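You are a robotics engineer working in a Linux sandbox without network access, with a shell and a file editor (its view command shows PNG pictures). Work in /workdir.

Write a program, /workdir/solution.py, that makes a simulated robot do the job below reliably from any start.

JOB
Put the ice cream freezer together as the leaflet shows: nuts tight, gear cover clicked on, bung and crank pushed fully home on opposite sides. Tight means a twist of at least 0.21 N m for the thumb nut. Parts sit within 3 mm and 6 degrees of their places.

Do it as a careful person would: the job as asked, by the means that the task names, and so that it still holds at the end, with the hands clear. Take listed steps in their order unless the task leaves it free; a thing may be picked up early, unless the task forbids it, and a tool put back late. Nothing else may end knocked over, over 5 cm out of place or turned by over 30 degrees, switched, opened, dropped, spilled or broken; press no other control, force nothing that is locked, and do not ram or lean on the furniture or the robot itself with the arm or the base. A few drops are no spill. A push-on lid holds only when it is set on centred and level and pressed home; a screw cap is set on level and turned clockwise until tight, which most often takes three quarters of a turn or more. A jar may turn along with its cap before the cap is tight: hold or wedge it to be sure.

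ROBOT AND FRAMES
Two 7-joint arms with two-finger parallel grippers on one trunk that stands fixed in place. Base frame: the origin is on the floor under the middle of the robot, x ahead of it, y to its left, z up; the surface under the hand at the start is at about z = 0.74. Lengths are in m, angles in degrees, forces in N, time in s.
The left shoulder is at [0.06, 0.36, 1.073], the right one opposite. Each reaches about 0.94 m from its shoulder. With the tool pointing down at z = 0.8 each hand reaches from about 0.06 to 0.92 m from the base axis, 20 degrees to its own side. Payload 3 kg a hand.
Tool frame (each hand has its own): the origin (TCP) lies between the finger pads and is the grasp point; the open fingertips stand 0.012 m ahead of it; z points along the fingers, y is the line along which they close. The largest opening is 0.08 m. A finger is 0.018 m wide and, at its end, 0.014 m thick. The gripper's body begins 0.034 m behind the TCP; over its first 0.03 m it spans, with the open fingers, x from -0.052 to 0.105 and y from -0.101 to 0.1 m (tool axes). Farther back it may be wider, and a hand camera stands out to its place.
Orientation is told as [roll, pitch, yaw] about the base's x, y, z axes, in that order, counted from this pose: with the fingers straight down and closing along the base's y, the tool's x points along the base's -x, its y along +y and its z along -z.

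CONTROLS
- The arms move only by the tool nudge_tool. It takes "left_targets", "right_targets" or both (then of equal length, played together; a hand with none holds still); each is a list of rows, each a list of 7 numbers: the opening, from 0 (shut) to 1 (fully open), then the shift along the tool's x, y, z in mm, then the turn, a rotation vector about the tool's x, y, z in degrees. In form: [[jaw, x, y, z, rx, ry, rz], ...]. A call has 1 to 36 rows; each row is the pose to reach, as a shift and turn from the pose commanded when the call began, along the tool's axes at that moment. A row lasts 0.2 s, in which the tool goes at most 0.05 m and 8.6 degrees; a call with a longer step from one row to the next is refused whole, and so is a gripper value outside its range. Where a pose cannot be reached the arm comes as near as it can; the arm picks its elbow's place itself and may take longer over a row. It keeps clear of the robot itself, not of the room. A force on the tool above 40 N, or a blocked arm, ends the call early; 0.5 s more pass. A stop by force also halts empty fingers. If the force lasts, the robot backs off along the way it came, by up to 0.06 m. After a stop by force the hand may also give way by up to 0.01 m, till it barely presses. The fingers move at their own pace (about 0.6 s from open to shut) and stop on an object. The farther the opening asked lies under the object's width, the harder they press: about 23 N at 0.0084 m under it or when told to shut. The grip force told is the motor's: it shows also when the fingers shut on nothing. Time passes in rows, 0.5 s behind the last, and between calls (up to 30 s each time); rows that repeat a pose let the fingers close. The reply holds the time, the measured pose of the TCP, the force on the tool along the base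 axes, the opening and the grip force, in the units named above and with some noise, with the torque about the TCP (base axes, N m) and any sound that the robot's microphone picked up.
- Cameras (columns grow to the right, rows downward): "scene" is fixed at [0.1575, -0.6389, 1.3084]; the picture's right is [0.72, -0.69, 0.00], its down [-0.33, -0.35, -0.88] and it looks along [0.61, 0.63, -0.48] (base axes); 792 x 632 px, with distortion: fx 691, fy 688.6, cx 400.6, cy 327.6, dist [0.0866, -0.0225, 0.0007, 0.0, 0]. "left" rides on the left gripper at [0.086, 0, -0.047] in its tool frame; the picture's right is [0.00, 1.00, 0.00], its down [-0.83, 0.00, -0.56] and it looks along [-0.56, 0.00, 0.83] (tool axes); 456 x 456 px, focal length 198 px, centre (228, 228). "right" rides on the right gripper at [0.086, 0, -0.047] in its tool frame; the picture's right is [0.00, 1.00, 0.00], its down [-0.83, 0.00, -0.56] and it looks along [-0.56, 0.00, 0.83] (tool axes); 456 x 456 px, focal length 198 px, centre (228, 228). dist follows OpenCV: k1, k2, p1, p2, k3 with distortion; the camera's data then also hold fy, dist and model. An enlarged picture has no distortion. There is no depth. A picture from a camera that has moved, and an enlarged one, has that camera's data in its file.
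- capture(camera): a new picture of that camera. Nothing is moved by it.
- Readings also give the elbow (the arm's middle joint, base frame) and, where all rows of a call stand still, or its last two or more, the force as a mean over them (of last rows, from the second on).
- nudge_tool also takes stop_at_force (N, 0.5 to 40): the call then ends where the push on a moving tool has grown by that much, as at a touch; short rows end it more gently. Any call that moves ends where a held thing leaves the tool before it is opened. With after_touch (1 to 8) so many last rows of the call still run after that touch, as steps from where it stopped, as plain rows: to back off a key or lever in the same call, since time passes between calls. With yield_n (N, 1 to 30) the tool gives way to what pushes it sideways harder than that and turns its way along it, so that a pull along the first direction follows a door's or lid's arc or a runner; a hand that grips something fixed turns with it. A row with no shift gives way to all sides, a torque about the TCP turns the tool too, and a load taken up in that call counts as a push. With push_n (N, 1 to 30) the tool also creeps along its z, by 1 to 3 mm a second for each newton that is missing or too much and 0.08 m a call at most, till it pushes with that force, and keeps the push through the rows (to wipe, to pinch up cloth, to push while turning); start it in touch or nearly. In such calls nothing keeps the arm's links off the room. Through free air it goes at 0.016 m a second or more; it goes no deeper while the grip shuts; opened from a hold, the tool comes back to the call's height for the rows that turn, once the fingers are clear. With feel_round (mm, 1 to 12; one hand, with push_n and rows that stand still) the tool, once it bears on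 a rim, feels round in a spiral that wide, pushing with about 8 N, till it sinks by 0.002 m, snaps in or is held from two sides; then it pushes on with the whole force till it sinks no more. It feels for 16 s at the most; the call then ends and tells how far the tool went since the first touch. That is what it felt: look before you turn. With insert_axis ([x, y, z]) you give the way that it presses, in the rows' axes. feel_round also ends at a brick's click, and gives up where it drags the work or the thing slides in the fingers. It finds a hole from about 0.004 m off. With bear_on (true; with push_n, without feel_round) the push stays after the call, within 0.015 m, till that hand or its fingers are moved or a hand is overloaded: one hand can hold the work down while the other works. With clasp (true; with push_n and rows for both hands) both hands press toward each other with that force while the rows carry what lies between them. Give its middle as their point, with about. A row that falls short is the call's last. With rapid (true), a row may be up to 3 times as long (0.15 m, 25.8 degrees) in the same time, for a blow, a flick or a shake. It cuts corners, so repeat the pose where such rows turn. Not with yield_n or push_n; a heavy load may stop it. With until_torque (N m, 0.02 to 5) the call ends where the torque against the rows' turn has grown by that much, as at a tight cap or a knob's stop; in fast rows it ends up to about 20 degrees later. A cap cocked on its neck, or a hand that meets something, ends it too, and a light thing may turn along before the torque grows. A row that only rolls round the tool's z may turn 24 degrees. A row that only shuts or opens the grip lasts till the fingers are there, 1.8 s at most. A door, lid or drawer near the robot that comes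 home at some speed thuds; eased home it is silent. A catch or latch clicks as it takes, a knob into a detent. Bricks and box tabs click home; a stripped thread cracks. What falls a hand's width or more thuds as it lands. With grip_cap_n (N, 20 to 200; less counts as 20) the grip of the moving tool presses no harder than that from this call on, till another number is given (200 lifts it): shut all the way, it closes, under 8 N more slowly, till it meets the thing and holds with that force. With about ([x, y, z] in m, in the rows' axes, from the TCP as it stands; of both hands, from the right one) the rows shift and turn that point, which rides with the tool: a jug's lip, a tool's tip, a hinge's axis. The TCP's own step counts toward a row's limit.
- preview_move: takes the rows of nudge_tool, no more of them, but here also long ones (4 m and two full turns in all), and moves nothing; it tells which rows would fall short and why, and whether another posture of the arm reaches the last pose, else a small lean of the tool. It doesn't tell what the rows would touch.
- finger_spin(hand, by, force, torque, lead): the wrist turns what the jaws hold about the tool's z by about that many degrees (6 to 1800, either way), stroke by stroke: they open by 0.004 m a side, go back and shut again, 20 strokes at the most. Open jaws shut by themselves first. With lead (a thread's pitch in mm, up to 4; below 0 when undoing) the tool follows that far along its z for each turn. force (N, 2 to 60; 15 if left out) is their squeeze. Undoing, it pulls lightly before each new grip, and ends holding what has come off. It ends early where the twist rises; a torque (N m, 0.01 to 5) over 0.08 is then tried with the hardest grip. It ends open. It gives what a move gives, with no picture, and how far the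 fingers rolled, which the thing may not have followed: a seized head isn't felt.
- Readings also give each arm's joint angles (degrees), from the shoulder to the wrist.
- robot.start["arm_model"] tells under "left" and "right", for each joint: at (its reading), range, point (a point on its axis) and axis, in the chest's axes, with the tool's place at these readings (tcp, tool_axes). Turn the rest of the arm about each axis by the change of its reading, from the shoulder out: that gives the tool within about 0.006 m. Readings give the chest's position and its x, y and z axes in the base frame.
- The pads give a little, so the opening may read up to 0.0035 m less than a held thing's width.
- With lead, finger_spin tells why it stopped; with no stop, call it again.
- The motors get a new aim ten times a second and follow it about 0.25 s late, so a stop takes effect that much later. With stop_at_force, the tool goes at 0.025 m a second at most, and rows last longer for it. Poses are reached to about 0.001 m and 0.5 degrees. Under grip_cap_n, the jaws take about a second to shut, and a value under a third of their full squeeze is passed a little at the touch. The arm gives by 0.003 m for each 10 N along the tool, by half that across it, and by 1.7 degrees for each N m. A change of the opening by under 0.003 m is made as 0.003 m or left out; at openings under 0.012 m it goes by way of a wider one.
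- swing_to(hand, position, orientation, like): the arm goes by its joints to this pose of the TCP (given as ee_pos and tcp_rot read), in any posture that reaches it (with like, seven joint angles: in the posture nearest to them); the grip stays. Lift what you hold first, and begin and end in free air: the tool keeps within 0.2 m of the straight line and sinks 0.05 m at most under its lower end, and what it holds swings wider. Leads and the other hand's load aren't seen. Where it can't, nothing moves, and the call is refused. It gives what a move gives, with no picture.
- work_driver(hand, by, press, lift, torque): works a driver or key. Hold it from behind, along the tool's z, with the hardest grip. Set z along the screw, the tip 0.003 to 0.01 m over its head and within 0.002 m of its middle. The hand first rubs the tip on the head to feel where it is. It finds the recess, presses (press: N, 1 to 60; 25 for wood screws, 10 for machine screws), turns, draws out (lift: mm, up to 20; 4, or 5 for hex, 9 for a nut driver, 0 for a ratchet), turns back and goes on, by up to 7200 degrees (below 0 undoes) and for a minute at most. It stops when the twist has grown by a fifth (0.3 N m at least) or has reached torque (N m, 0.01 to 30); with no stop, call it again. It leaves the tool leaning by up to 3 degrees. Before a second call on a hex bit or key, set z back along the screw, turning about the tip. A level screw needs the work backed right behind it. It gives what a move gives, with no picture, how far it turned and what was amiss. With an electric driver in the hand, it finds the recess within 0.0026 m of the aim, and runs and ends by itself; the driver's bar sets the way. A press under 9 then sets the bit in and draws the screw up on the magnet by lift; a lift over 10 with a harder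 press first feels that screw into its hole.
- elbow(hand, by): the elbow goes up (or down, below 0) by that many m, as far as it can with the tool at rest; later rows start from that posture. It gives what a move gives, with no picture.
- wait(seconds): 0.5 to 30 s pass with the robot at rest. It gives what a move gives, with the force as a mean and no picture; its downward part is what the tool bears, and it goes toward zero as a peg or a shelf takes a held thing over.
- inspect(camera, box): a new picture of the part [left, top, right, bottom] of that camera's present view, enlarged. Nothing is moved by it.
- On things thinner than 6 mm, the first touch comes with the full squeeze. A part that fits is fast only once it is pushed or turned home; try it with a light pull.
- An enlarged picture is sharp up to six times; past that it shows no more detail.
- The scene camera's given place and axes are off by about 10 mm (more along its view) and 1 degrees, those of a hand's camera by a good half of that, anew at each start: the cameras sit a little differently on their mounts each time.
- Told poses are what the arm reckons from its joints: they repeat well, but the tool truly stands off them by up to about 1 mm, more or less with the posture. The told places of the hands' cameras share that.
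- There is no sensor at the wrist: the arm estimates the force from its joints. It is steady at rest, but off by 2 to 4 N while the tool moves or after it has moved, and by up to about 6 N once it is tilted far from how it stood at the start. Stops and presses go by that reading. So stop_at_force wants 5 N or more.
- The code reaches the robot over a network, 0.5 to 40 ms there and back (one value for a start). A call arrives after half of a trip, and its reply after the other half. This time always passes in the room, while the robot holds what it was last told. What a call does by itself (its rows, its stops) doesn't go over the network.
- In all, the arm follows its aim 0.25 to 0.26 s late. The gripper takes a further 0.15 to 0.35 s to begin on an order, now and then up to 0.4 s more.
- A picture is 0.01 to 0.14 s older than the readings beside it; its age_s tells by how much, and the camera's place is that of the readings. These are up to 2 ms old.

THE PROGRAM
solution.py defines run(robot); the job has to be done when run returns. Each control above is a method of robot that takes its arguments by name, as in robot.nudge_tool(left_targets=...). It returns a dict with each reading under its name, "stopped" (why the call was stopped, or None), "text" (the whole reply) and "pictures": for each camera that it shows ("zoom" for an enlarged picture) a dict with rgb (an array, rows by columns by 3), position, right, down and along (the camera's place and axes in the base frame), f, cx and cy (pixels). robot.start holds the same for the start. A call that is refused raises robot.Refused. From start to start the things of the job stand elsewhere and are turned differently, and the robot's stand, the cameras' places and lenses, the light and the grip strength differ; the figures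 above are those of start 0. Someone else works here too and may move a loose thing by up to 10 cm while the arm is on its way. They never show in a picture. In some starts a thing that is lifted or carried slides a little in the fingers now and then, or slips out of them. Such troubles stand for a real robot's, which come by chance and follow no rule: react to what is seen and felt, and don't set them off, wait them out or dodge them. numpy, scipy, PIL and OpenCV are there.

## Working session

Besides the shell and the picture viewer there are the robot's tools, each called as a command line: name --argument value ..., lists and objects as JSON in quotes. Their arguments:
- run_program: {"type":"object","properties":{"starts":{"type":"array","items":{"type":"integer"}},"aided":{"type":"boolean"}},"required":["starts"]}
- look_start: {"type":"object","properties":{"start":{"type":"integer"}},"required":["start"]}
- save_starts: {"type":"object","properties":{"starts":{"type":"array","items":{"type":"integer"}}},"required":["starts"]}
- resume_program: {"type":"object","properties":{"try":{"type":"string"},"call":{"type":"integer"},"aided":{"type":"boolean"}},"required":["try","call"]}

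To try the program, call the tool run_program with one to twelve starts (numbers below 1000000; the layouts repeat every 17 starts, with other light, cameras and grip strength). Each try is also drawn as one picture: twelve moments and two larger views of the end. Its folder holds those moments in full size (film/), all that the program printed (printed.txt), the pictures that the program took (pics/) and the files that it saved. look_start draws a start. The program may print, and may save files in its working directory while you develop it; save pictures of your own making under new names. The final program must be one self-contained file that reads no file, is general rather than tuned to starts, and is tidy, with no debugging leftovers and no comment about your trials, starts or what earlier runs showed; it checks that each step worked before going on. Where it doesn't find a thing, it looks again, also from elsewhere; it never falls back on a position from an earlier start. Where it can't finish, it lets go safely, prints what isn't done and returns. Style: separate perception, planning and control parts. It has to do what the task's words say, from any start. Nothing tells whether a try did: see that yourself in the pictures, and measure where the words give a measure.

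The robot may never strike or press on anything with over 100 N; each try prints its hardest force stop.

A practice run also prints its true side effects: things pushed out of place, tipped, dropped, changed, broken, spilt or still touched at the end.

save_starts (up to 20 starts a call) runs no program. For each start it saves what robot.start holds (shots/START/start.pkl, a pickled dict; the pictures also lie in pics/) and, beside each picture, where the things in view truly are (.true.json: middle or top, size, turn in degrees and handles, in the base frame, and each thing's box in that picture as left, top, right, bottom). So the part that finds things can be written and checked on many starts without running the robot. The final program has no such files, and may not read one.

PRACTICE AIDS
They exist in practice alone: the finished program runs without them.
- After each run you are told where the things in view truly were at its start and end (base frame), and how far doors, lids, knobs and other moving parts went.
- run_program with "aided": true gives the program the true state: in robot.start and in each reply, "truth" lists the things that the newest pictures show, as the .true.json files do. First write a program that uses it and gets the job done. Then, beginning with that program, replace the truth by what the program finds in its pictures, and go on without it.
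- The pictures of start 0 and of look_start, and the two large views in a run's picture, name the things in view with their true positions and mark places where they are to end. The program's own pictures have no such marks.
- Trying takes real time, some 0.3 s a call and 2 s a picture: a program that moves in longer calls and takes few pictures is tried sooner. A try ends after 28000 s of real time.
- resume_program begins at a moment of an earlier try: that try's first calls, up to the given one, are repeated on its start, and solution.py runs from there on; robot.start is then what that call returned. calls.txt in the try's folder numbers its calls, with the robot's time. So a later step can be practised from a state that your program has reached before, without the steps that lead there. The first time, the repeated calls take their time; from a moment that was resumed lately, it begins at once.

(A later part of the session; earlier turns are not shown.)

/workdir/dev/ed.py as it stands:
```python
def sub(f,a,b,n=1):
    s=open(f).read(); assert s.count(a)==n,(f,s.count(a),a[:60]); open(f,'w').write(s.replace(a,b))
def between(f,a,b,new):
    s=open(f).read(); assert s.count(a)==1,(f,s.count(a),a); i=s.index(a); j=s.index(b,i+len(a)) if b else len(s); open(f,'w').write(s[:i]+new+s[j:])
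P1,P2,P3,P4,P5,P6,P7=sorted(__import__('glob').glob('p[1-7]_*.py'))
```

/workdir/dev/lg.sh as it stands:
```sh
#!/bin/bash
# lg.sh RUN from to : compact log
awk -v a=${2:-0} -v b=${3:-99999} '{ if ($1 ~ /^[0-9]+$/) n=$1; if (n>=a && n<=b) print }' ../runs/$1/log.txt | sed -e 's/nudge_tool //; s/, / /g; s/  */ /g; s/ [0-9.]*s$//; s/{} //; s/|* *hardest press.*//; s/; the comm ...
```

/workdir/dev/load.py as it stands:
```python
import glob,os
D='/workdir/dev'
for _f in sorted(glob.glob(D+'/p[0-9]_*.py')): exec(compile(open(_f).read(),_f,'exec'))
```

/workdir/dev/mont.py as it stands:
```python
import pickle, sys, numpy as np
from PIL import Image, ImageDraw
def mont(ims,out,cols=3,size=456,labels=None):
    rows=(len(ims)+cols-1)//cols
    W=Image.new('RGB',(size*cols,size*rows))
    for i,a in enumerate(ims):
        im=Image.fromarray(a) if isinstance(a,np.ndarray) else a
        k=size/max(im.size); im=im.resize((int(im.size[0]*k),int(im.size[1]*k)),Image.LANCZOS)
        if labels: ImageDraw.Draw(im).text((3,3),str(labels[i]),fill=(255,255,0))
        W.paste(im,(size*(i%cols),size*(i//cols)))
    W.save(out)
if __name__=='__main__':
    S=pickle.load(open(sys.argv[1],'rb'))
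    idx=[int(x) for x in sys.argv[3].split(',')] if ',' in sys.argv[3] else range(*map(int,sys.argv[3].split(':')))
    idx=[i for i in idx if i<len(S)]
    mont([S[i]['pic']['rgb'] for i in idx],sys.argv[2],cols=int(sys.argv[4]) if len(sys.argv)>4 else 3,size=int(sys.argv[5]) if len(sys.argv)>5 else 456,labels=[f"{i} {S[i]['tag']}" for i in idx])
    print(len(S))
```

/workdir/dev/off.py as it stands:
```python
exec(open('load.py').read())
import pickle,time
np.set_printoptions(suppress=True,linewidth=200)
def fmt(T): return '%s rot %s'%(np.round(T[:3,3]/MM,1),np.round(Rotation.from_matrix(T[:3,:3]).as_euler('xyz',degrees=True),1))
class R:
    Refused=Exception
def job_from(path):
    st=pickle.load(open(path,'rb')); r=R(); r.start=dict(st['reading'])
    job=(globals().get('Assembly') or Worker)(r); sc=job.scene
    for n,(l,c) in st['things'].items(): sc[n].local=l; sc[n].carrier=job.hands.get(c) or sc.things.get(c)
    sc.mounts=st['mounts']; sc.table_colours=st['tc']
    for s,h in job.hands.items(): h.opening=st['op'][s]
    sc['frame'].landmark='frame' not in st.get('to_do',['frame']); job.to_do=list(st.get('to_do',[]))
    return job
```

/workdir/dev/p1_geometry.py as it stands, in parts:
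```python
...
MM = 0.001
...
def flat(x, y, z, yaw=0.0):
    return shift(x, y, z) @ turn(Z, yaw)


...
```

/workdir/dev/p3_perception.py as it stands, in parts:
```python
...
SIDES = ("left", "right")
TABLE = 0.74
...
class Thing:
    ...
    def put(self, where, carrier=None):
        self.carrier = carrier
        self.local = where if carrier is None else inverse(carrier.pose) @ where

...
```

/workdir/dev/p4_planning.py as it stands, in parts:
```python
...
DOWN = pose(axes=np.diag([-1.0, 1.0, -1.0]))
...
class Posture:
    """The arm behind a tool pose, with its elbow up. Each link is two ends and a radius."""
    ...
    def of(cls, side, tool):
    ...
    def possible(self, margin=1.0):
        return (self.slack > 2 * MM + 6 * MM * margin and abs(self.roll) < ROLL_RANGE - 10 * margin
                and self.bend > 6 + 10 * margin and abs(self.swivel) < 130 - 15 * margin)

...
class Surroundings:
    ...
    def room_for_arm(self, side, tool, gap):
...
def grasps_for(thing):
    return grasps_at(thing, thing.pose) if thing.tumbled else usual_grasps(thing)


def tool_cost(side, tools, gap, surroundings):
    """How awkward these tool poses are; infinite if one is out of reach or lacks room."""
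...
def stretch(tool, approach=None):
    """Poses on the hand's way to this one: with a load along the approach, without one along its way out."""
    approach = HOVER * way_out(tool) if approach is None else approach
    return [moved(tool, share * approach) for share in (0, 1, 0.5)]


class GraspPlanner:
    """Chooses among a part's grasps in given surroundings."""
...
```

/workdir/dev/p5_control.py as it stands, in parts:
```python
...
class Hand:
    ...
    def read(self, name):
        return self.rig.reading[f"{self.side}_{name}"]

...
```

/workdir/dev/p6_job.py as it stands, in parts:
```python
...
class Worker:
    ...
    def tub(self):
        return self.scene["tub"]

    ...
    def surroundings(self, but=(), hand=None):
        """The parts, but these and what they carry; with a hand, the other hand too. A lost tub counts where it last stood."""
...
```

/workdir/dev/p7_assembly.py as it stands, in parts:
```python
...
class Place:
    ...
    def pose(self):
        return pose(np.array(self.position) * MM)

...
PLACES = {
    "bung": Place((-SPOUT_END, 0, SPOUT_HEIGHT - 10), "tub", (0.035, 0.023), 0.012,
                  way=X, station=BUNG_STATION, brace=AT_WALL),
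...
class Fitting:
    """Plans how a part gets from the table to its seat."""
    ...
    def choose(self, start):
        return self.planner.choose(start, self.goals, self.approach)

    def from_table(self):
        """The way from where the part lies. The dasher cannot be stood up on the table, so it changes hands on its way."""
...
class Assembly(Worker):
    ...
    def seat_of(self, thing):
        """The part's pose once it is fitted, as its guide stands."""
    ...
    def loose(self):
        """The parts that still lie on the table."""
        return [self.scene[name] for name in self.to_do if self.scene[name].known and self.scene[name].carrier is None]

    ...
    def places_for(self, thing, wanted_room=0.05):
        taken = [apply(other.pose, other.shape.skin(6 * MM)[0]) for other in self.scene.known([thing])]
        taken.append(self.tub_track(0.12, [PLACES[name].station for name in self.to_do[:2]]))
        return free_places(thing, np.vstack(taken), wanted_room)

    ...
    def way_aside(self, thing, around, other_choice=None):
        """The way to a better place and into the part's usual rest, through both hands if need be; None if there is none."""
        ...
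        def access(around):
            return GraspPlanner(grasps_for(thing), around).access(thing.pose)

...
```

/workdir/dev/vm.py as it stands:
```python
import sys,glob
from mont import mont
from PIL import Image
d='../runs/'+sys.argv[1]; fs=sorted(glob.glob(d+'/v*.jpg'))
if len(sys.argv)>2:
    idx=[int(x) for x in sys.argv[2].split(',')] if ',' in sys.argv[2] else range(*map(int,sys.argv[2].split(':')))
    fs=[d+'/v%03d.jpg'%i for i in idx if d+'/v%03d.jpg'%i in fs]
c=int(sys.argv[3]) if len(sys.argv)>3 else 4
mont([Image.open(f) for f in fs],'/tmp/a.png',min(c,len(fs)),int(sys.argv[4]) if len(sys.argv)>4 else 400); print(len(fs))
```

```bash
cd /workdir/dev; cat p2_parts.py
```

```text
# ----------------------------------------------------------------------------
# The parts, each in its own frame: z up from its foot, x toward the crank side
# ----------------------------------------------------------------------------

STUD_SPAN, STUD_TOP, LUG_TOP, RIM_TOP = 104.0, 199.0, 177.0, 165.0
SPOUT_END, SPOUT_HEIGHT = 110.0, 105.0
SOCKET_END, SOCKET_HEIGHT, FRAME_PLATE = 106.0, 21.0, 10.0


def square(half, z):
    return [(half, half, z), (-half, half, z), (-half, -half, z), (half, -half, z)]


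def tub_shape():
    s = Shape()
    s.lathe([(0, 0), (79, 0), (90.5, RIM_TOP), (79.5, RIM_TOP), (68, 14), (0, 14)], "wood")
    corners = np.radians(11.25 + 22.5 * np.arange(16))
    for radius, z, count in ((91.8, RIM_TOP - 0.2, 4), (79.9, RIM_TOP - 0.2, 4), (81.3, 0, 2)):
        s.loop([(radius * np.cos(a), radius * np.sin(a), z) for a in corners], count)
    for angle in (90, -90, 0):
        lug = turn(Z, angle)
        s.box((84, -14, RIM_TOP), (116, 14, LUG_TOP), "green", lug)
        s.box((88, -10, 130), (99, 10, RIM_TOP), "green", lug)
        s.loop([(84.2, -13.7, 176.8), (115.8, -13.7, 176.8), (115.8, 13.7, 176.8), (84.2, 13.7, 176.8)], 5, lug)
    spout = shift(z=SPOUT_HEIGHT * MM) @ turn(Y, -90)
    s.lathe([(10.9, 85), (10.9, SPOUT_END), (6, SPOUT_END), (6, 85)], "brass", spout)
    s.outline((10.9, 90), (10.9, SPOUT_END), 8, spout)
    s.ring(10.9, SPOUT_END, 24, spout)
    s.ring(7.7, SPOUT_END, 16, spout)
    s.lathe([(58, 14), (58, 32), (55, 32), (47, 14)], "mirror")
    s.ring(58.3, 32, 24)
    s.ring(54.9, 32, 24)
    return s


@functools.cache
def lugs_shape():
    """The lugs on the tub's rim."""
    s = Shape()
    for angle in (90, -90, 0):
        s.box((84, -14, 130), (116, 14, LUG_TOP), "green", turn(Z, angle))
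    return s


def stud_shape():
    s = Shape()
    s.lathe([(3, LUG_TOP), (3, STUD_TOP - 1), (2.2, STUD_TOP), (0, STUD_TOP)], "mirror")
    s.outline((2.9, LUG_TOP + 1), (2.9, STUD_TOP - 1), 20)
    s.ring(2.2, STUD_TOP, 16)
    return s


def bung_shape():
    s = Shape()
    peg = shift(z=10 * MM) @ ALONG_X
    s.box((-18, -10, 0), (0, 10, 20), "wood")
    s.lathe([(6, 0), (6, 16), (4.3, 18.8), (0, 18.8)], "wood", peg)
    s.outline((6, 0), (6, 16), 8, peg)
    s.ring(4.3, 18.8, 14, peg)
    for j in (9.4, -9.4):
        for k in (9.4, -9.4):
            s.line((-18, j, 10 + k), (0, j, 10 + k), 5)
        for x in (-17.6, -0.6):
            s.line((x, j, 0), (x, j, 20), 5)
            s.line((x, -10, 10 + j), (x, 10, 10 + j), 5)
    return s


def can_shape():
    s = Shape()
    s.lathe([(0, 0), (46, 0), (46, 140), (44.4, 140)], "mirror")
    s.lathe([(44.4, 140), (44.4, 3), (0, 3)], "dark")
    s.ring(44.4, 140, 64)
    s.ring(46, 140, 32)
    s.outline((46, 5), (46, 140), 12)
    return s


def dasher_shape():
    s = Shape()
    s.lathe([(0, 0), (4.5, 0), (4.5, 170), (0, 170)], "mirror")
    s.box((-3.45, -3.45, 170), (3.45, 3.45, 194), "mirror")
    s.outline((4.5, 115), (4.5, 170), 12)
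    for a, b in zip(square(3.45, 170), square(3.45, 192)):
        s.line(a, b, 6)
    s.loop(square(3.45, 192), 3)
    s.loop(square(1.5, 194), 2)
    for angle in (0, 90, 180, 270):
        wing, wooden = turn(Z, angle), angle % 180 == 90
        half = 2.5 if wooden else 1.6
        s.box((33, -half, 22), (40.5, half, 111), "wood" if wooden else "mirror", wing)
        for z in (22, 63, 104):
            s.box((4, -1.6, z), (33, 1.6, z + 7), "mirror", wing)
        for j in (1, -1):
            s.line((6, j * 1.6, 111), (33, j * 1.6, 111), 6, wing)
            s.line((40.5, j * half, 24), (40.5, j * half, 111), 10, wing)
    return s


def block_shape():
    s = Shape()
    s.box((-45, -45, 0), (45, 45, 21), "wood")
    s.loop(square(45, 21), 14)
    s.loop(square(45, 0), 8)
    return s


def lid_shape():
    s = Shape()
    underside = [(5.3, 13.7), (11, 8), (46.6, 8), (48.5, 0), (50.6, 0)]
    s.lathe([*underside, (51, 10), (49.2, 12), (15, 12), (15, 28), (5.3, 28), underside[0]], "steel")
    for radius, z, count in ((49.2, 12, 56), (15, 28, 24), (15, 12, 24), (5.3, 28, 24), (11, 8, 24), (48.5, 0, 32), (50.6, 0, 32)):
        s.ring(radius, z, count)
    s.outline((15, 12), (15, 28), 4)
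    return s


def frame_shape():
    s = Shape()
    plate, end, top = FRAME_PLATE, SOCKET_END, 30
    s.lathe([(5.6, 0), (37, 0), (37, 21.2), (32.9, 21.2), (32.9, plate), (5.6, plate), (5.6, 0)], "green")
    for radius, z, count in ((37, 21.2, 40), (32.9, 21.2, 40), (32.9, plate, 30), (5.6, plate, 20), (37, 0, 30)):
        s.ring(radius, z, count)
    for k in (1, -1):
        s.box((-14, min(k * 35, k * 118), 0), (14, max(k * 35, k * 118), plate), "green")
        for z in (0, plate):
            s.line((-14, k * 118, z), (14, k * 118, z), 6)
            for j in (14, -14):
                s.line((j, k * 38, z), (j, k * 118, z), 12)
        s.ring(3.6, plate, 14, shift(y=k * STUD_SPAN * MM))
        s.line((40.4, k * 9, top), (end, k * 9, top), 12)
        s.line((38, k * 11, 0), (end, k * 11, 0), 12)
        s.line((end, k * 9, plate), (end, k * 9, top), 5)
    s.loop([(end, j, SOCKET_HEIGHT + k) for j, k, _ in square(6, 0)], 4)
    s.box((36, -11, 0), (end, 11, top - 2), "green")
    s.box((40.4, -9, 12), (end, 9, top), "green")
    for x in (40.4, end):
        s.line((x, -9, top), (x, 9, top), 6)
    return s


def nut_shape():
    s = Shape()
    s.lathe([(3.2, 0), (8.1, 0), (8.1, 5), (12.9, 5), (13.7, 6), (13.7, 14), (13, 15), (3.2, 15), (3.2, 0)], "brass")
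    for radius, z, count in ((13.1, 15, 32), (3.2, 15, 24), (12.9, 5, 24), (8.1, 5, 16), (8.1, 0, 16), (3.9, 0, 16)):
        s.ring(radius, z, count)
    return s


def gear_shape():
    s = Shape()
    s.lathe([(0, 2), (4.4, 2), (5.9, 0), (28.5, 0), (28.5, 2), (19.2, 6.6), (0, 6.6)], "brass")
    s.box((-9.6, -9.6, 6), (9.6, 9.6, 22), "brass")
    s.loop(square(9.6, 22), 7)
    s.loop(square(3.85, 22), 6)
    s.loop(square(3.85, 2), 4)
    for radius, z, count in ((19.2, 6.6, 24), (28, 1.5, 24), (25.9, 0, 24), (5.9, 0, 16)):
        s.ring(radius, z, count)
    for a, b in zip(square(9.6, 8), square(9.6, 22)):
        s.line(a, b, 4)
    return s


def cover_shape():
    s = Shape()
    dome = [(37.1, 3.5), (36.4, 13.5), (30.3, 19.9), (12, 28.9), (12.1, 40)]
    s.lathe([(0, 0), (32, 0), (32, 3.5), *dome, (10.3, 41.5), (0, 41.5)], "green")
    for low, high, count in zip(dome, dome[1:], (40, 12, 32, 20)):
        s.outline(low, high, 4)
        s.ring(*low, count)
    s.ring(10.7, 41, 16)
    return s


def crank_shape():
    """The shank points along -x from the hub's face and the arm hangs along -z."""
    s = Shape()
    s.box((-38, -4, -4), (0, 4, 4), "mirror")
    for j in (4, -4):
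        s.line((-38, j, -4), (-38, j, 4), 3)
        s.line((-38, -4, j), (-38, 4, j), 3)
        for k in (4, -4):
            s.line((-38, j, k), (0, j, k), 8)
    s.lathe([(0, 0), (12, 0), (12, 26), (0, 26)], "green", ALONG_X)
    s.outline((12, 1), (12, 25), 6, ALONG_X)
    s.ring(11.7, 0.8, 20, ALONG_X)
    s.ring(11.7, 25.7, 20, ALONG_X)
    s.box((19.6, -6.8, -80), (25.1, 6.8, -10), "green")
    for x, y in itertools.product((19.6, 25.1), (6.8, -6.8)):
        s.line((x, y, -14), (x, y, -60), 8)
    handle = shift(z=-72 * MM) @ ALONG_X
    profile = [(0, 25), (7, 25), (12, 35), (12, 87.5), (7.3, 95.1), (0, 95.1)]
    s.lathe(profile, "red", handle)
    for a, b, count in zip(profile[1:4], profile[2:5], (3, 12, 3)):
        s.outline(a, b, count, handle)
    s.ring(7.3, 95.1, 14, handle)
    return s


@functools.cache
def hand_shape(gap, whole=True):
    """A hand in its tool frame, with the fingers this far apart."""
    s = Shape()
    half = gap / MM / 2
    for side in (turn(Z, 0), turn(Z, 180)):
        s.box((-9, half, -8), (9, half + 14, 12), "finger", side)
        s.box((-10, half + 4, -20), (10, half + 21, -8), "finger", side)
        s.box((-11, half + 4, -34), (11, half + 27, -20), "finger", side)
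    s.box((-22, -103, -110), (22, 104, -34), "body")
    if whole:
        s.box((-32, -80, -108), (32, 80, -44), "body")
        s.box((-53, -25, -81), (-30, 25, -42), "body")
        s.box((72, -15, -83), (112, 15, -46), "body")
        s.box((25, -6, -98), (80, 6, -70), "body")
        s.box((-32, -95, -152), (32, 100, -108), "body")
        s.lathe([(0, -290), (47, -290), (47, -105), (0, -105)], "body")
    return s
```

```bash
cd /workdir/dev; export OMP_NUM_THREADS=1; python3 - <<'E'
from ed import *
sub(P7,'"tub", (0.035, 0.023), 0.012,','"tub", (0.035, 0.023), 0.007,')
E
ls ../runs/047_start104 | grep -E 'pkl' | tr '\n' ' '; cat > /tmp/dbg.py <<'E'
exec(open('off.py').read())
job=job_from('../runs/047_start104/ck_frame_273.pkl'); t=job.scene['frame']; t.put(flat(.8283,-.049,TABLE,-90.1))
print(fmt(job.tub.pose),[(o.name,fmt(o.pose)) for o in job.loose()])
around=job.surroundings([t]); G=grasps_for(t)
F=Fitting(t,job.seat_of(t),around)
for g in G:
    T=t.pose@g.tool; 
    print(fmt(T@DOWN), round(g.cost,1), [round(float(tool_cost(s,stretch(T),g.opening,around)),1) for s in SIDES], [round(around.room_for_arm(s,T,g.opening)/MM) for s in SIDES],[Posture.of(s,T).possible() for s in SIDES], 'end',[[round(float(tool_cost(s,stretch(goal@g.tool,F.approach),g.width+.012,around)),1) for goal in F.goals] for s in SIDES])
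print('access',GraspPlanner(G,around).access(t.pose) is not None,'fit',F.choose(None) is not None,F.from_table() is not None)
print('aside',job.way_aside(t,around) is not None, len(job.places_for(t)))
E
python3 /tmp/dbg.py 2>&1 | cut -c1-260
```

```text
ck_bung_20.pkl ck_bung_32.pkl ck_can_157.pkl ck_cover_533.pkl ck_crank_562.pkl ck_dasher_198.pkl ck_firstnut_320.pkl ck_frame_254.pkl ck_frame_262.pkl ck_frame_273.pkl ck_frame_284.pkl ck_gear_502.pkl ck_lid_223.pkl ck_recover_258.pkl ck_recover_270.pkl ck_recover_282.pkl ck_recover_29.pkl ck_recover_607.pkl ck_secondnut_414.pkl views_id_270.pkl views_id_282.pkl views_id_292.pkl views_id_43.pkl views_su_266.pkl views_su_277.pkl views_su_288.pkl views_su_38.pkl [671.1  52.  740. ] rot [  -0.1   -0.1 -134.5] [('frame', '[828.3 -49.  740. ] rot [  0.    0.  -90.1]'), ('first nut', '[ 669.6 -158.1  740. ] rot [-0.   0.  60.4]'), ('second nut', '[608.8 239.8 740. ] rot [0. 0. 0.]'), ('gear', '[658.8 486.4 740. ] rot [ 0.
[828.2 -96.  760. ] rot [  0.    0.  -90.1] 0.0 [inf, inf] [-26, -23] [np.False_, np.False_] end [[0.0], [1.0]]
[828.2 -96.  760. ] rot [  0.  -15.  -90.1] 0.8 [inf, inf] [-50, -37] [np.False_, np.False_] end [[0.0], [0.9]]
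[828.2 -96.  760. ] rot [  0.   15.  -90.1] 0.8 [inf, inf] [10, 6] [np.False_, np.False_] end [[0.0], [1.2]]
[828.2 -96.  760. ] rot [ 0.   0.  89.9] 0.0 [inf, inf] [-26, -23] [np.False_, np.False_] end [[0.1], [0.0]]
[828.2 -96.  760. ] rot [  0.  -15.   89.9] 0.8 [inf, inf] [10, 6] [np.False_, np.False_] end [[0.5], [0.0]]
[828.2 -96.  760. ] rot [-0.  15.  89.9] 0.8 [inf, inf] [-50, -37] [np.False_, np.False_] end [[0.0], [0.0]]
[ 828.2 -109.   760. ] rot [  0.    0.  -90.1] 1.6 [inf, inf] [-18, -17] [np.False_, np.False_] end [[0.0], [1.0]]
[ 828.2 -109.   760. ] rot [  0.  -15.  -90.1] 2.4 [inf, inf] [-53, -39] [np.False_, np.False_] end [[0.0], [0.9]]
[ 828.2 -109.   760. ] rot [  0.   15.  -90.1] 2.4 [inf, inf] [19, 14] [np.False_, np.False_] end [[0.0], [1.3]]
[ 828.2 -109.   760. ] rot [ 0.   0.  89.9] 1.6 [inf, inf] [-18, -17] [np.False_, np.False_] end [[0.1], [0.0]]
[ 828.2 -109.   760. ] rot [  0.  -15.   89.9] 2.4 [inf, inf] [19, 14] [np.False_, np.False_] end [[0.5], [0.0]]
[ 828.2 -109.   760. ] rot [-0.  15.  89.9] 2.4 [inf, inf] [-53, -39] [np.False_, np.False_] end [[0.2], [0.2]]
[ 828.2 -125.   760. ] rot [  0.    0.  -90.1] 3.6 [inf, inf] [-8, -7] [np.False_, np.False_] end [[0.4], [1.4]]
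[ 828.2 -125.   760. ] rot [  0.  -15.  -90.1] 4.4 [inf, inf] [-47, -36] [np.False_, np.False_] end [[0.3], [1.2]]
[ 828.2 -125.   760. ] rot [  0.   15.  -90.1] 4.4 [inf, inf] [30, 26] [np.False_, np.False_] end [[0.5], [1.8]]
[ 828.2 -125.   760. ] rot [ 0.   0.  89.9] 3.6 [inf, inf] [-8, -7] [np.False_, np.False_] end [[0.5], [0.4]]
[ 828.2 -125.   760. ] rot [  0.  -15.   89.9] 4.4 [inf, inf] [30, 26] [np.False_, np.False_] end [[1.0], [0.5]]
[ 828.2 -125.   760. ] rot [-0.  15.  89.9] 4.4 [inf, inf] [-47, -36] [np.False_, np.False_] end [[0.3], [0.3]]
access False fit True False
aside False 1
```

```bash
cd /workdir/dev; ./lg.sh 047_start101 528 556 210 | grep -v elbow; grep '^#' ../runs/047_start101/log.txt | awk '/\[557\]/{f=1} f' | cut -c1-170 | head -60
```

```text
529 right 14 [0.0 -140.9 -44.1 -154.4 -82.2 -44.0 42.3] -> [0.64 -0.1526 0.9398] [90.2 -0.9 45.1] F [-2.0 -1.8 -3.9] J [0 62 3] gap 0.0229 33 t 983.5
530 right 5 [0.0 -0.2 0.2 120.4 -0.4 -0.1 -0.1] -> [0.5546 -0.0672 0.9404] [90.6 -1.1 44.9] F [-1.3 -2.7 -1.5] J [8 47 3] gap 0.0229 33 t 985.0
531 right 1 [0.0 -0.0 0.0 -0.4 0.0 0.1 0.1] {'stop_at_force': 10} -> [0.5547 -0.0668 0.9405] [90.6 -1.1 45.0] F [-1.8 -2.3 -1.6] J [8 47 3] gap 0.0229 33 t 985.8
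# agree crank [0.71 0.85] right [-13.7 -2.1 8.2] rot [-87.6 3.2 4.5] v149
# agree tub [0.4 0.73] NO [673.1 51.8 739.1] rot [ 0. -0.4 -136.2] v151
# agree frame [0.44 0.61] NO tub [ 2.4 4.3 177.9] rot [ 0. -0.1 -1.8] v153
534 right 3 [0.0 7.3 -0.6 -5.3 -1.8 -3.0 -3.4] {'stop_at_force': 10} -> [0.5541 -0.0762 0.9396] [92.7 -4.4 41.8] F [-1.3 0.7 -2.5] J [6 46 3] gap 0.0229 33 t 987.7
# agree crank [0.77 0.88] right [-13.2 -2.6 8. ] rot [-87.9 4.3 6.2] v155
# agree tub [0.57 0.84] [672.3 53.8 741.4] rot [ -0.1 -0.1 -135.4] v157
# agree frame [0.57 0.45] tub [ 0.1 1.2 178.2] rot [ 0. -0.1 -0.7] v159
537 right 2 [0.0 0.3 1.8 2.4 0.6 -1.8 -1.6] {'stop_at_force': 10} -> [0.5515 -0.0748 0.9409] [92.1 -5.5 40.0] F [-1.3 -0.6 -1.7] J [6 44 3] gap 0.0229 33 t 989.6
538 right 3 [0.0 -12.5 -0.6 0.5 -0.1 -0.0 -0.4] {'stop_at_force': 10} -> [0.5606 -0.0665 0.9422] [92.2 -6.0 40.0] F [-3.6 -2.4 -3.0] J [6 46 4] gap 0.0229 33 t 990.7
# agree crank [0.8 0.91] right [-13.3 -2.8 7.2] rot [-88.5 5.2 6.9] v161
# agree tub [0.52 0.83] [672.6 53.1 739.7] rot [ 0.4 -0.1 -135. ] v163
# agree frame [0.55 0.64] tub [ 0.5 1.2 178.1] rot [ 0. -0.1 -0.7] v165
541 right 1 [0.0 1.1 -2.2 0.7 1.1 -0.5 -0.8] {'stop_at_force': 10} -> [0.5597 -0.0659 0.9401] [91.4 -6.8 39.6] F [-2.0 -2.6 -2.6] J [6 45 4] gap 0.0229 32 t 992.3
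542 right 19 [0.0 -27.1 -3.5 2.3 0.3 -0.1 0.0] {'stop_at_force': 15.0} -> [0.5681 -0.0573 0.9395] [91.4 -6.8 39.7] F [-2.2 -2.1 -2.2] J [7 47 4] gap 0.0229 33 t 995.3 stopped in row 12 (right hand): FORCE
## [542] FEEL crank [31.4 0. -0.4] rot [-0.3 0.1 0.8]
543 right 19 [0.0 -2.2 -0.3 0.2 0.0 0.0 0.0] -> [0.5686 -0.0577 0.9394] [91.4 -6.7 39.7] F [-7.0 -6.1 -3.2] J [7 47 4] gap 0.0229 34 t 999.7
544 right 11 [0.0 -15.2 -1.3 1.7 0.3 -0.2 -0.1] {'stop_at_force': 15.0} -> [0.5719 -0.0552 0.9392] [90.9 -6.9 39.2] F [-3.7 -4.5 -4.7] J [7 47 4] gap 0.023 33 t 1001.8 stopped in row 8 (right hand): FORCE
## [544] FEEL crank [27.2 1.3 -0.7] rot [0.2 0.1 0.2]
545 right 19 [0.0 -2.2 -0.3 0.2 0.0 0.0 0.0] -> [0.5733 -0.0541 0.9383] [90.8 -6.6 39.2] F [-5.8 -4.9 -8.0] J [7 47 5] gap 0.0229 33 t 1006.1
546 right 7 [0.0 -9.4 0.5 2.1 -0.4 0.3 -0.2] {'stop_at_force': 15.0} -> [0.5778 -0.0455 0.9381] [90.9 -6.2 40.0] F [-6.6 -4.1 -12.4] J [7 49 5] gap 0.0229 33 t 1008.1
## [546] release crank [16.3 -1.7 -2. ] rot [ 0.1 -0.6 1. ]
547 right 2 [0.5 0.0 0.0 0.0 0.0 0.0 0.0] -> [0.5793 -0.0443 0.9417] [91.2 -7.2 40.0] F [-3.2 -1.3 -4.4] J [7 49 5] gap 0.0382 1 t 1009.4
548 right 2 [0.5 0.0 0.1 -15.0 0.0 0.0 0.0] -> [0.5882 -0.0561 0.9408] [91.2 -7.2 40.0] F [-3.9 -0.4 -2.9] J [6 50 5] gap 0.0382 1 t 1010.4
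549 right 2 [0.5 0.0 0.1 -25.0 0.0 0.0 0.0] -> [0.6048 -0.0753 0.9416] [91.2 -7.2 40.0] F [-3.1 0.1 -2.4] J [4 52 5] gap 0.0379 0 t 1011.3 heard: thud
550 right 14 [0.2 33.0 39.1 43.8 90.5 3.3 -4.5] -> [0.5485 -0.0666 0.9771] [-0.1 -8.2 44.9] F [-0.5 0.6 0.1] J [36 7 -5] gap 0.0139 0 t 1014.8
551 right 2 [0.2 5.9 0.2 39.5 -0.1 0.2 -0.1] {'stop_at_force': 15} -> [0.5477 -0.0661 0.9371] [0.1 -8.1 44.9] F [-1.8 0.8 1.1] J [35 11 -4] gap 0.0139 0 t 1016.9
552 right 2 [0.0 0.0 0.0 0.0 0.0 0.0 0.0] -> [0.5478 -0.066 0.9372] [0.0 -7.6 44.9] F [-1.7 0.6 0.7] J [35 11 -4] gap 0.0 26 t 1018.3
553 right 2 [0.0 -8.7 -0.8 -9.6 0.0 0.0 0.0] -> [0.5535 -0.0618 0.948] [0.0 -7.6 44.9] F [-1.7 -1.1 -1.0] J [35 11 -4] gap 0.0 26 t 1019.2
554 right 36 [0.0 -52.6 0.3 7.2 0.0 0.0 0.0] {'stop_at_force': 32.0} -> [0.5903 -0.0242 0.9481] [0.0 -7.6 44.9] F [-1.5 -1.4 -1.1] J [38 19 -6] gap 0.0 26 t 1027.0
555 right 9 [0.0 -13.6 -0.3 2.2 0.0 0.0 0.0] {'stop_at_force': 32.0} -> [0.5972 -0.0201 0.946] [0.3 -6.9 44.8] F [-18.7 -17.0 3.6] J [38 20 -6] gap 0.0 26 t 1029.3 ('OTHER' [0.7107 0.093 0.9373] [9.9 8.3 -2.1])
556 right 3 [0.0 19.9 -0.1 -2.4 0.0 0.0 0.0] -> [0.5872 -0.0286 0.9471] [0.1 -7.9 44.9] F [-1.5 -0.1 -0.1] J [38 18 -6] gap 0.0 26 t 1030.5 ('OTHER' [0.7106 0.0922 0.9375] [7.7 7.2 -0.3])
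## [557] TROUBLE the crank could not be pressed home ['_run_module_as_main', '_run_code', 'fit', 'secure', 'press_home']
## [557] checkpoint recover_557
## [562] checkpoint crank_562
#  agree tub [0.87 0.81]   [679.   61.3 741. ] rot [  -0.    -0.  -133.8] v167
#  agree tub [0.9  0.67]   [679.1  61.  741. ] rot [  -0.     0.  -133.8] v168
#  agree tub [0.85 0.76]   [685.1  67.9 740.5] rot [  -0.    -0.2 -132.8] v169
#  agree crank [0.44 0.51] NO tub [104.8  -1.2 197. ] rot [ 0.1 -0.6 -0.5] v171
## [585] TROUBLE the crank is not where it should be ['_run_module_as_main', '_run_code', 'fit', 'verify', 'lose']
## [585] checkpoint recover_585
## [588] checkpoint crank_588
#  agree tub [0.93 0.81]   [685.6  68.2 740.5] rot [  -0.    -0.2 -133.2] v173
#  agree crank [0.39 0.34] NO tub [105.3   3.4 197. ] rot [-0.   0.  -1.7] v175
## [595] suspects crank [[580.0, -30.0], [532.0, -118.0]] near [613. -10.]
#  agree crank [0.77 0.91]   [532.4 -85.7 752. ] rot [ 90.   0. -16.] v177
## [600] identify crank [580. -30.] [532.4 -85.7 752. ] rot [ 90.   0. -16.] 
## [600] grip tub right [614.9  -7.3 919.8] rot [ 180.    -0.2 -133.2]
#  agree tub [0.87 0.77]   [685.9  68.6 740.5] rot [  -0.    -0.2 -132.9] v179
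#  agree tub [0.76 0.64]   [715.5 105.1 740. ] rot [   0.    -0.  -132.9] v180
## [611] grip crank right [540.1 -87.9 755. ] rot [180.  10. -16.]
#  agree crank [0.9  0.94]   [531.7 -85.  752. ] rot [ 90.   -0.  -15.9] v181
#  agree crank [0.87 0.89]  right [-6.9 -0.3  4.3] rot [-89.3  10.6   1. ] v182
## [621] set_down crank [ 632.5 -312.7  752. ] rot [ 90.   0. -16.]
#  agree crank [0.9  0.91]   [ 632.5 -312.7  752. ] rot [ 90.   -0.  -15.1] v183
## [628] grip tub right [644.7  29.  919. ] rot [-180.    -0.  -132.9]
#  agree tub [0.77 0.77]   [715.7 105.7 740. ] rot [  -0.    -0.  -132.8] v184
#  agree tub [0.72 0.64]   [671.4  53.2 740. ] rot [  -0.    -0.  -134.2] v185
#  agree tub [0.94 0.82]   [670.7  53.  740.7] rot [   0.1   -0.1 -133.9] v186
#  agree tub [0.96 0.67]   [670.6  53.3 740.8] rot [  -0.    -0.  -133.9] v187
## [647] grip crank right [ 640.3 -314.8  755. ] rot [-180.    -0.   -15.1]
#  agree crank [0.89 0.92]   [ 632.4 -313.1  752. ] rot [ 90.  -0. -15.] v188
#  agree crank [0.89 0.76]  right [-7.9 -0.4  2.2] rot [-90.   -0.1   0.4] v189
#  agree crank [0.87 0.84]  right [-8.1 -0.8  1.2] rot [-90.3   0.    0.2] v190
#  agree tub [0.83 0.76]   [671.4  52.8 739.7] rot [  -0.     0.  -133.8] v192
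#  agree frame [0.85 0.92]  tub [  0.8   1.2 178.1] rot [ 0.  -0.1 -0.6] v194
#  agree crank [0.9  0.83]  right [-8.3 -1.2  1.3] rot [-90.1   0.2   0.8] v196
#  agree tub [0.87 0.74]   [670.9  51.8 739.9] rot [  -0.     0.2 -133.8] v198
#  agree frame [0.84 0.92]  tub [  1.3   1.2 178.1] rot [ 0.  -0.1 -0.5] v200
## [669] release crank [16.1 -0.1  0.3] rot [ 0.2  0.1 -0.2]
#  agree tub [0.76 0.8 ]   [673.9  57.5 742. ] rot [  -0.     0.  -132.9] v202
#  agree crank [0.79 0.92]  tub [106.    0.2 198.9] rot [ 0.2  0.1 -1. ] v204
## [686] DONE crank [106.    0.2 198.9] rot [ 0.2  0.1 -1. ] short -1.3 clicks 0
## [686] checkpoint recover_686
## [691] real s 2401
```

```bash
cd /workdir/dev; ./lg.sh 047_start101 505 529 210 | grep -v elbow | cut -c1-200; python3 vm.py 047_start101 148,149,151,153,155,157,161,165,196 3 440
```

```text
505 right 36 [0.0 -0.3 0.6 52.9 0.0 -0.1 -0.0] {'stop_at_force': 32.0} -> [0.683 0.0505 0.9897] [0.1 0.1 -0.2] F [-0.3 -1.2 3.9] J [38 41 -7] gap 0.0 22 t 937.2 stopped in row 21 (right hand): FORCE h
506 right 3 [0.0 -0.1 -0.0 -20.0 0.0 0.0 0.0] -> [0.6815 0.05 1.0085] [0.1 0.0 -0.2] F [-1.7 -2.6 -1.2] J [38 40 -7] gap 0.0 23 t 939.1
507 right 2 [0.5 0.0 0.0 0.0 0.0 0.0 0.0] -> [0.6816 0.05 1.0075] [0.1 0.0 -0.2] F [-1.7 -2.7 -0.6] J [38 40 -7] gap 0.04 0 t 940.7
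508 right 3 [0.8 18.9 0.9 -63.4 0.1 0.0 -0.2] -> [0.6639 0.0506 1.0716] [-0.3 0.2 0.3] F [-0.2 0.4 -0.2] J [39 36 -7] gap 0.06 0 t 942.0
# agree tub [0.89 0.76] [672.4 52.6 740.7] rot [ -0.3 0.1 -134.6] v141
# agree cover [0.88 0.96] tub [ -0.4 0.9 195. ] rot [ 0.1 -0.2 134.9] v143
## [510] DONE cover [ -0.4 0.9 195. ] rot [ 0.1 -0.2 134.9] short 0.0 clicks 1
## [510] checkpoint crank_510
511 right 21 [0.8 246.9 -549.6 -44.7 0.8 4.7 -24.7] -> [0.417 -0.4993 1.1187] [0.2 4.8 24.6] F [-0.6 1.2 0.3] J [16 -34 -30] gap 0.06 0 t 947.2
512 left 16 [0.4 -395.3 -222.0 84.1 4.6 -11.3 97.2] -> [0.676 0.135 1.0015] [-0.5 -9.7 -122.2] F [0.3 0.3 0.3] J [17 24 1] gap 0.0306 0 t 951.1
513 left 2 [0.4 -18.5 53.1 18.6 2.1 -2.1 12.2] {'stop_at_force': 15} -> [0.7092 0.0892 0.9861] [0.1 -11.9 -134.6] F [-0.2 0.8 -0.2] J [17 35 4] gap 0.0306 0 t 954.0
# agree tub [0.77 0.82] [672.6 54.2 740.8] rot [ -0.3 0. -135. ] v145
515 left 3 [0.4 11.6 -0.2 48.9 0.5 -0.1 0.3] {'stop_at_force': 10} -> [0.7109 0.0904 0.9357] [-0.4 -12.0 -134.4] F [0.5 0.4 0.0] J [16 39 5] gap 0.0306 0 t 957.1
516 left 5 [0.4 -9.6 -0.6 1.9 0.0 0.0 0.5] {'stop_at_force': 6} -> [0.7038 0.0845 0.9355] [-0.4 -11.9 -135.2] F [1.4 2.0 -0.9] J [17 38 5] gap 0.0306 0 t 958.6
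# agree tub [0.85 0.82] [673. 54.5 740.8] rot [ -0.2 0.1 -135.2] v146
## [517] grip crank right [ 621.7 -299.4 755. ] rot [180. 0. -79.7]
519 right 6 [0.5 -114.8 38.0 106.0 2.1 -1.8 -29.7] -> [0.4973 -0.42 1.0032] [0.3 3.0 54.8] F [-2.3 0.0 0.7] J [22 -14 -28] gap 0.0419 0 t 961.6
520 right 9 [0.5 -179.3 -33.0 168.9 1.5 -2.7 -45.5] {'stop_at_force': 15} -> [0.6221 -0.2999 0.8247] [0.0 0.2 100.3] F [-1.4 -1.5 2.1] J [22 27 -15] gap 0.0419 0 t 972.1
# agree crank [0.91 0.91] [ 620.6 -291.1 752. ] rot [ 90. 0. -79.9] v147
522 right 2 [0.5 -1.1 -0.0 34.7 -0.0 -0.2 0.2] -> [0.6219 -0.2986 0.7904] [0.0 -0.1 99.9] F [-0.1 -0.2 0.5] J [20 31 -13] gap 0.0419 0 t 973.1
523 right 2 [0.5 0.4 0.0 27.4 -0.0 0.1 -0.2] {'stop_at_force': 10} -> [0.6227 -0.2999 0.7629] [-0.1 0.0 99.9] F [-2.6 -0.2 1.1] J [19 35 -12] gap 0.0419 0 t 974.8
524 right 1 [0.5 -1.1 0.6 7.9 -0.1 -0.0 -0.2] {'stop_at_force': 10} -> [0.6216 -0.2981 0.7548] [0.0 0.0 100.4] F [-2.9 0.0 2.4] J [19 36 -11] gap 0.0419 0 t 975.7
525 right 2 [0.0 0.0 0.0 0.0 0.0 0.0 0.0] -> [0.6218 -0.2981 0.7548] [0.0 0.0 100.4] F [-2.8 0.0 2.4] J [19 36 -11] gap 0.023 33 t 977.5
526 right 3 [0.0 0.0 0.0 -10.0 0.0 0.0 0.0] -> [0.6216 -0.2985 0.7651] [0.1 -0.1 100.4] F [-2.7 -0.6 -0.9] J [19 35 -11] gap 0.023 33 t 978.7
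527 right 3 [0.0 -0.0 0.0 -20.0 0.0 0.0 0.0] -> [0.6215 -0.2986 0.7847] [0.1 -0.1 100.4] F [-1.7 -0.4 -1.7] J [20 32 -12] gap 0.023 33 t 979.8
# agree crank [0.92 0.91] right [-7. -1. 2.1] rot [-89.7 0.3 0.8] v148
529 right 14 [0.0 -140.9 -44.1 -154.4 -82.2 -44.0 42.3] -> [0.64 -0.1526 0.9398] [90.2 -0.9 45.1] F [-2.0 -1.8 -3.9] J [0 62 3] gap 0.0229 33 t 983.5
9
```

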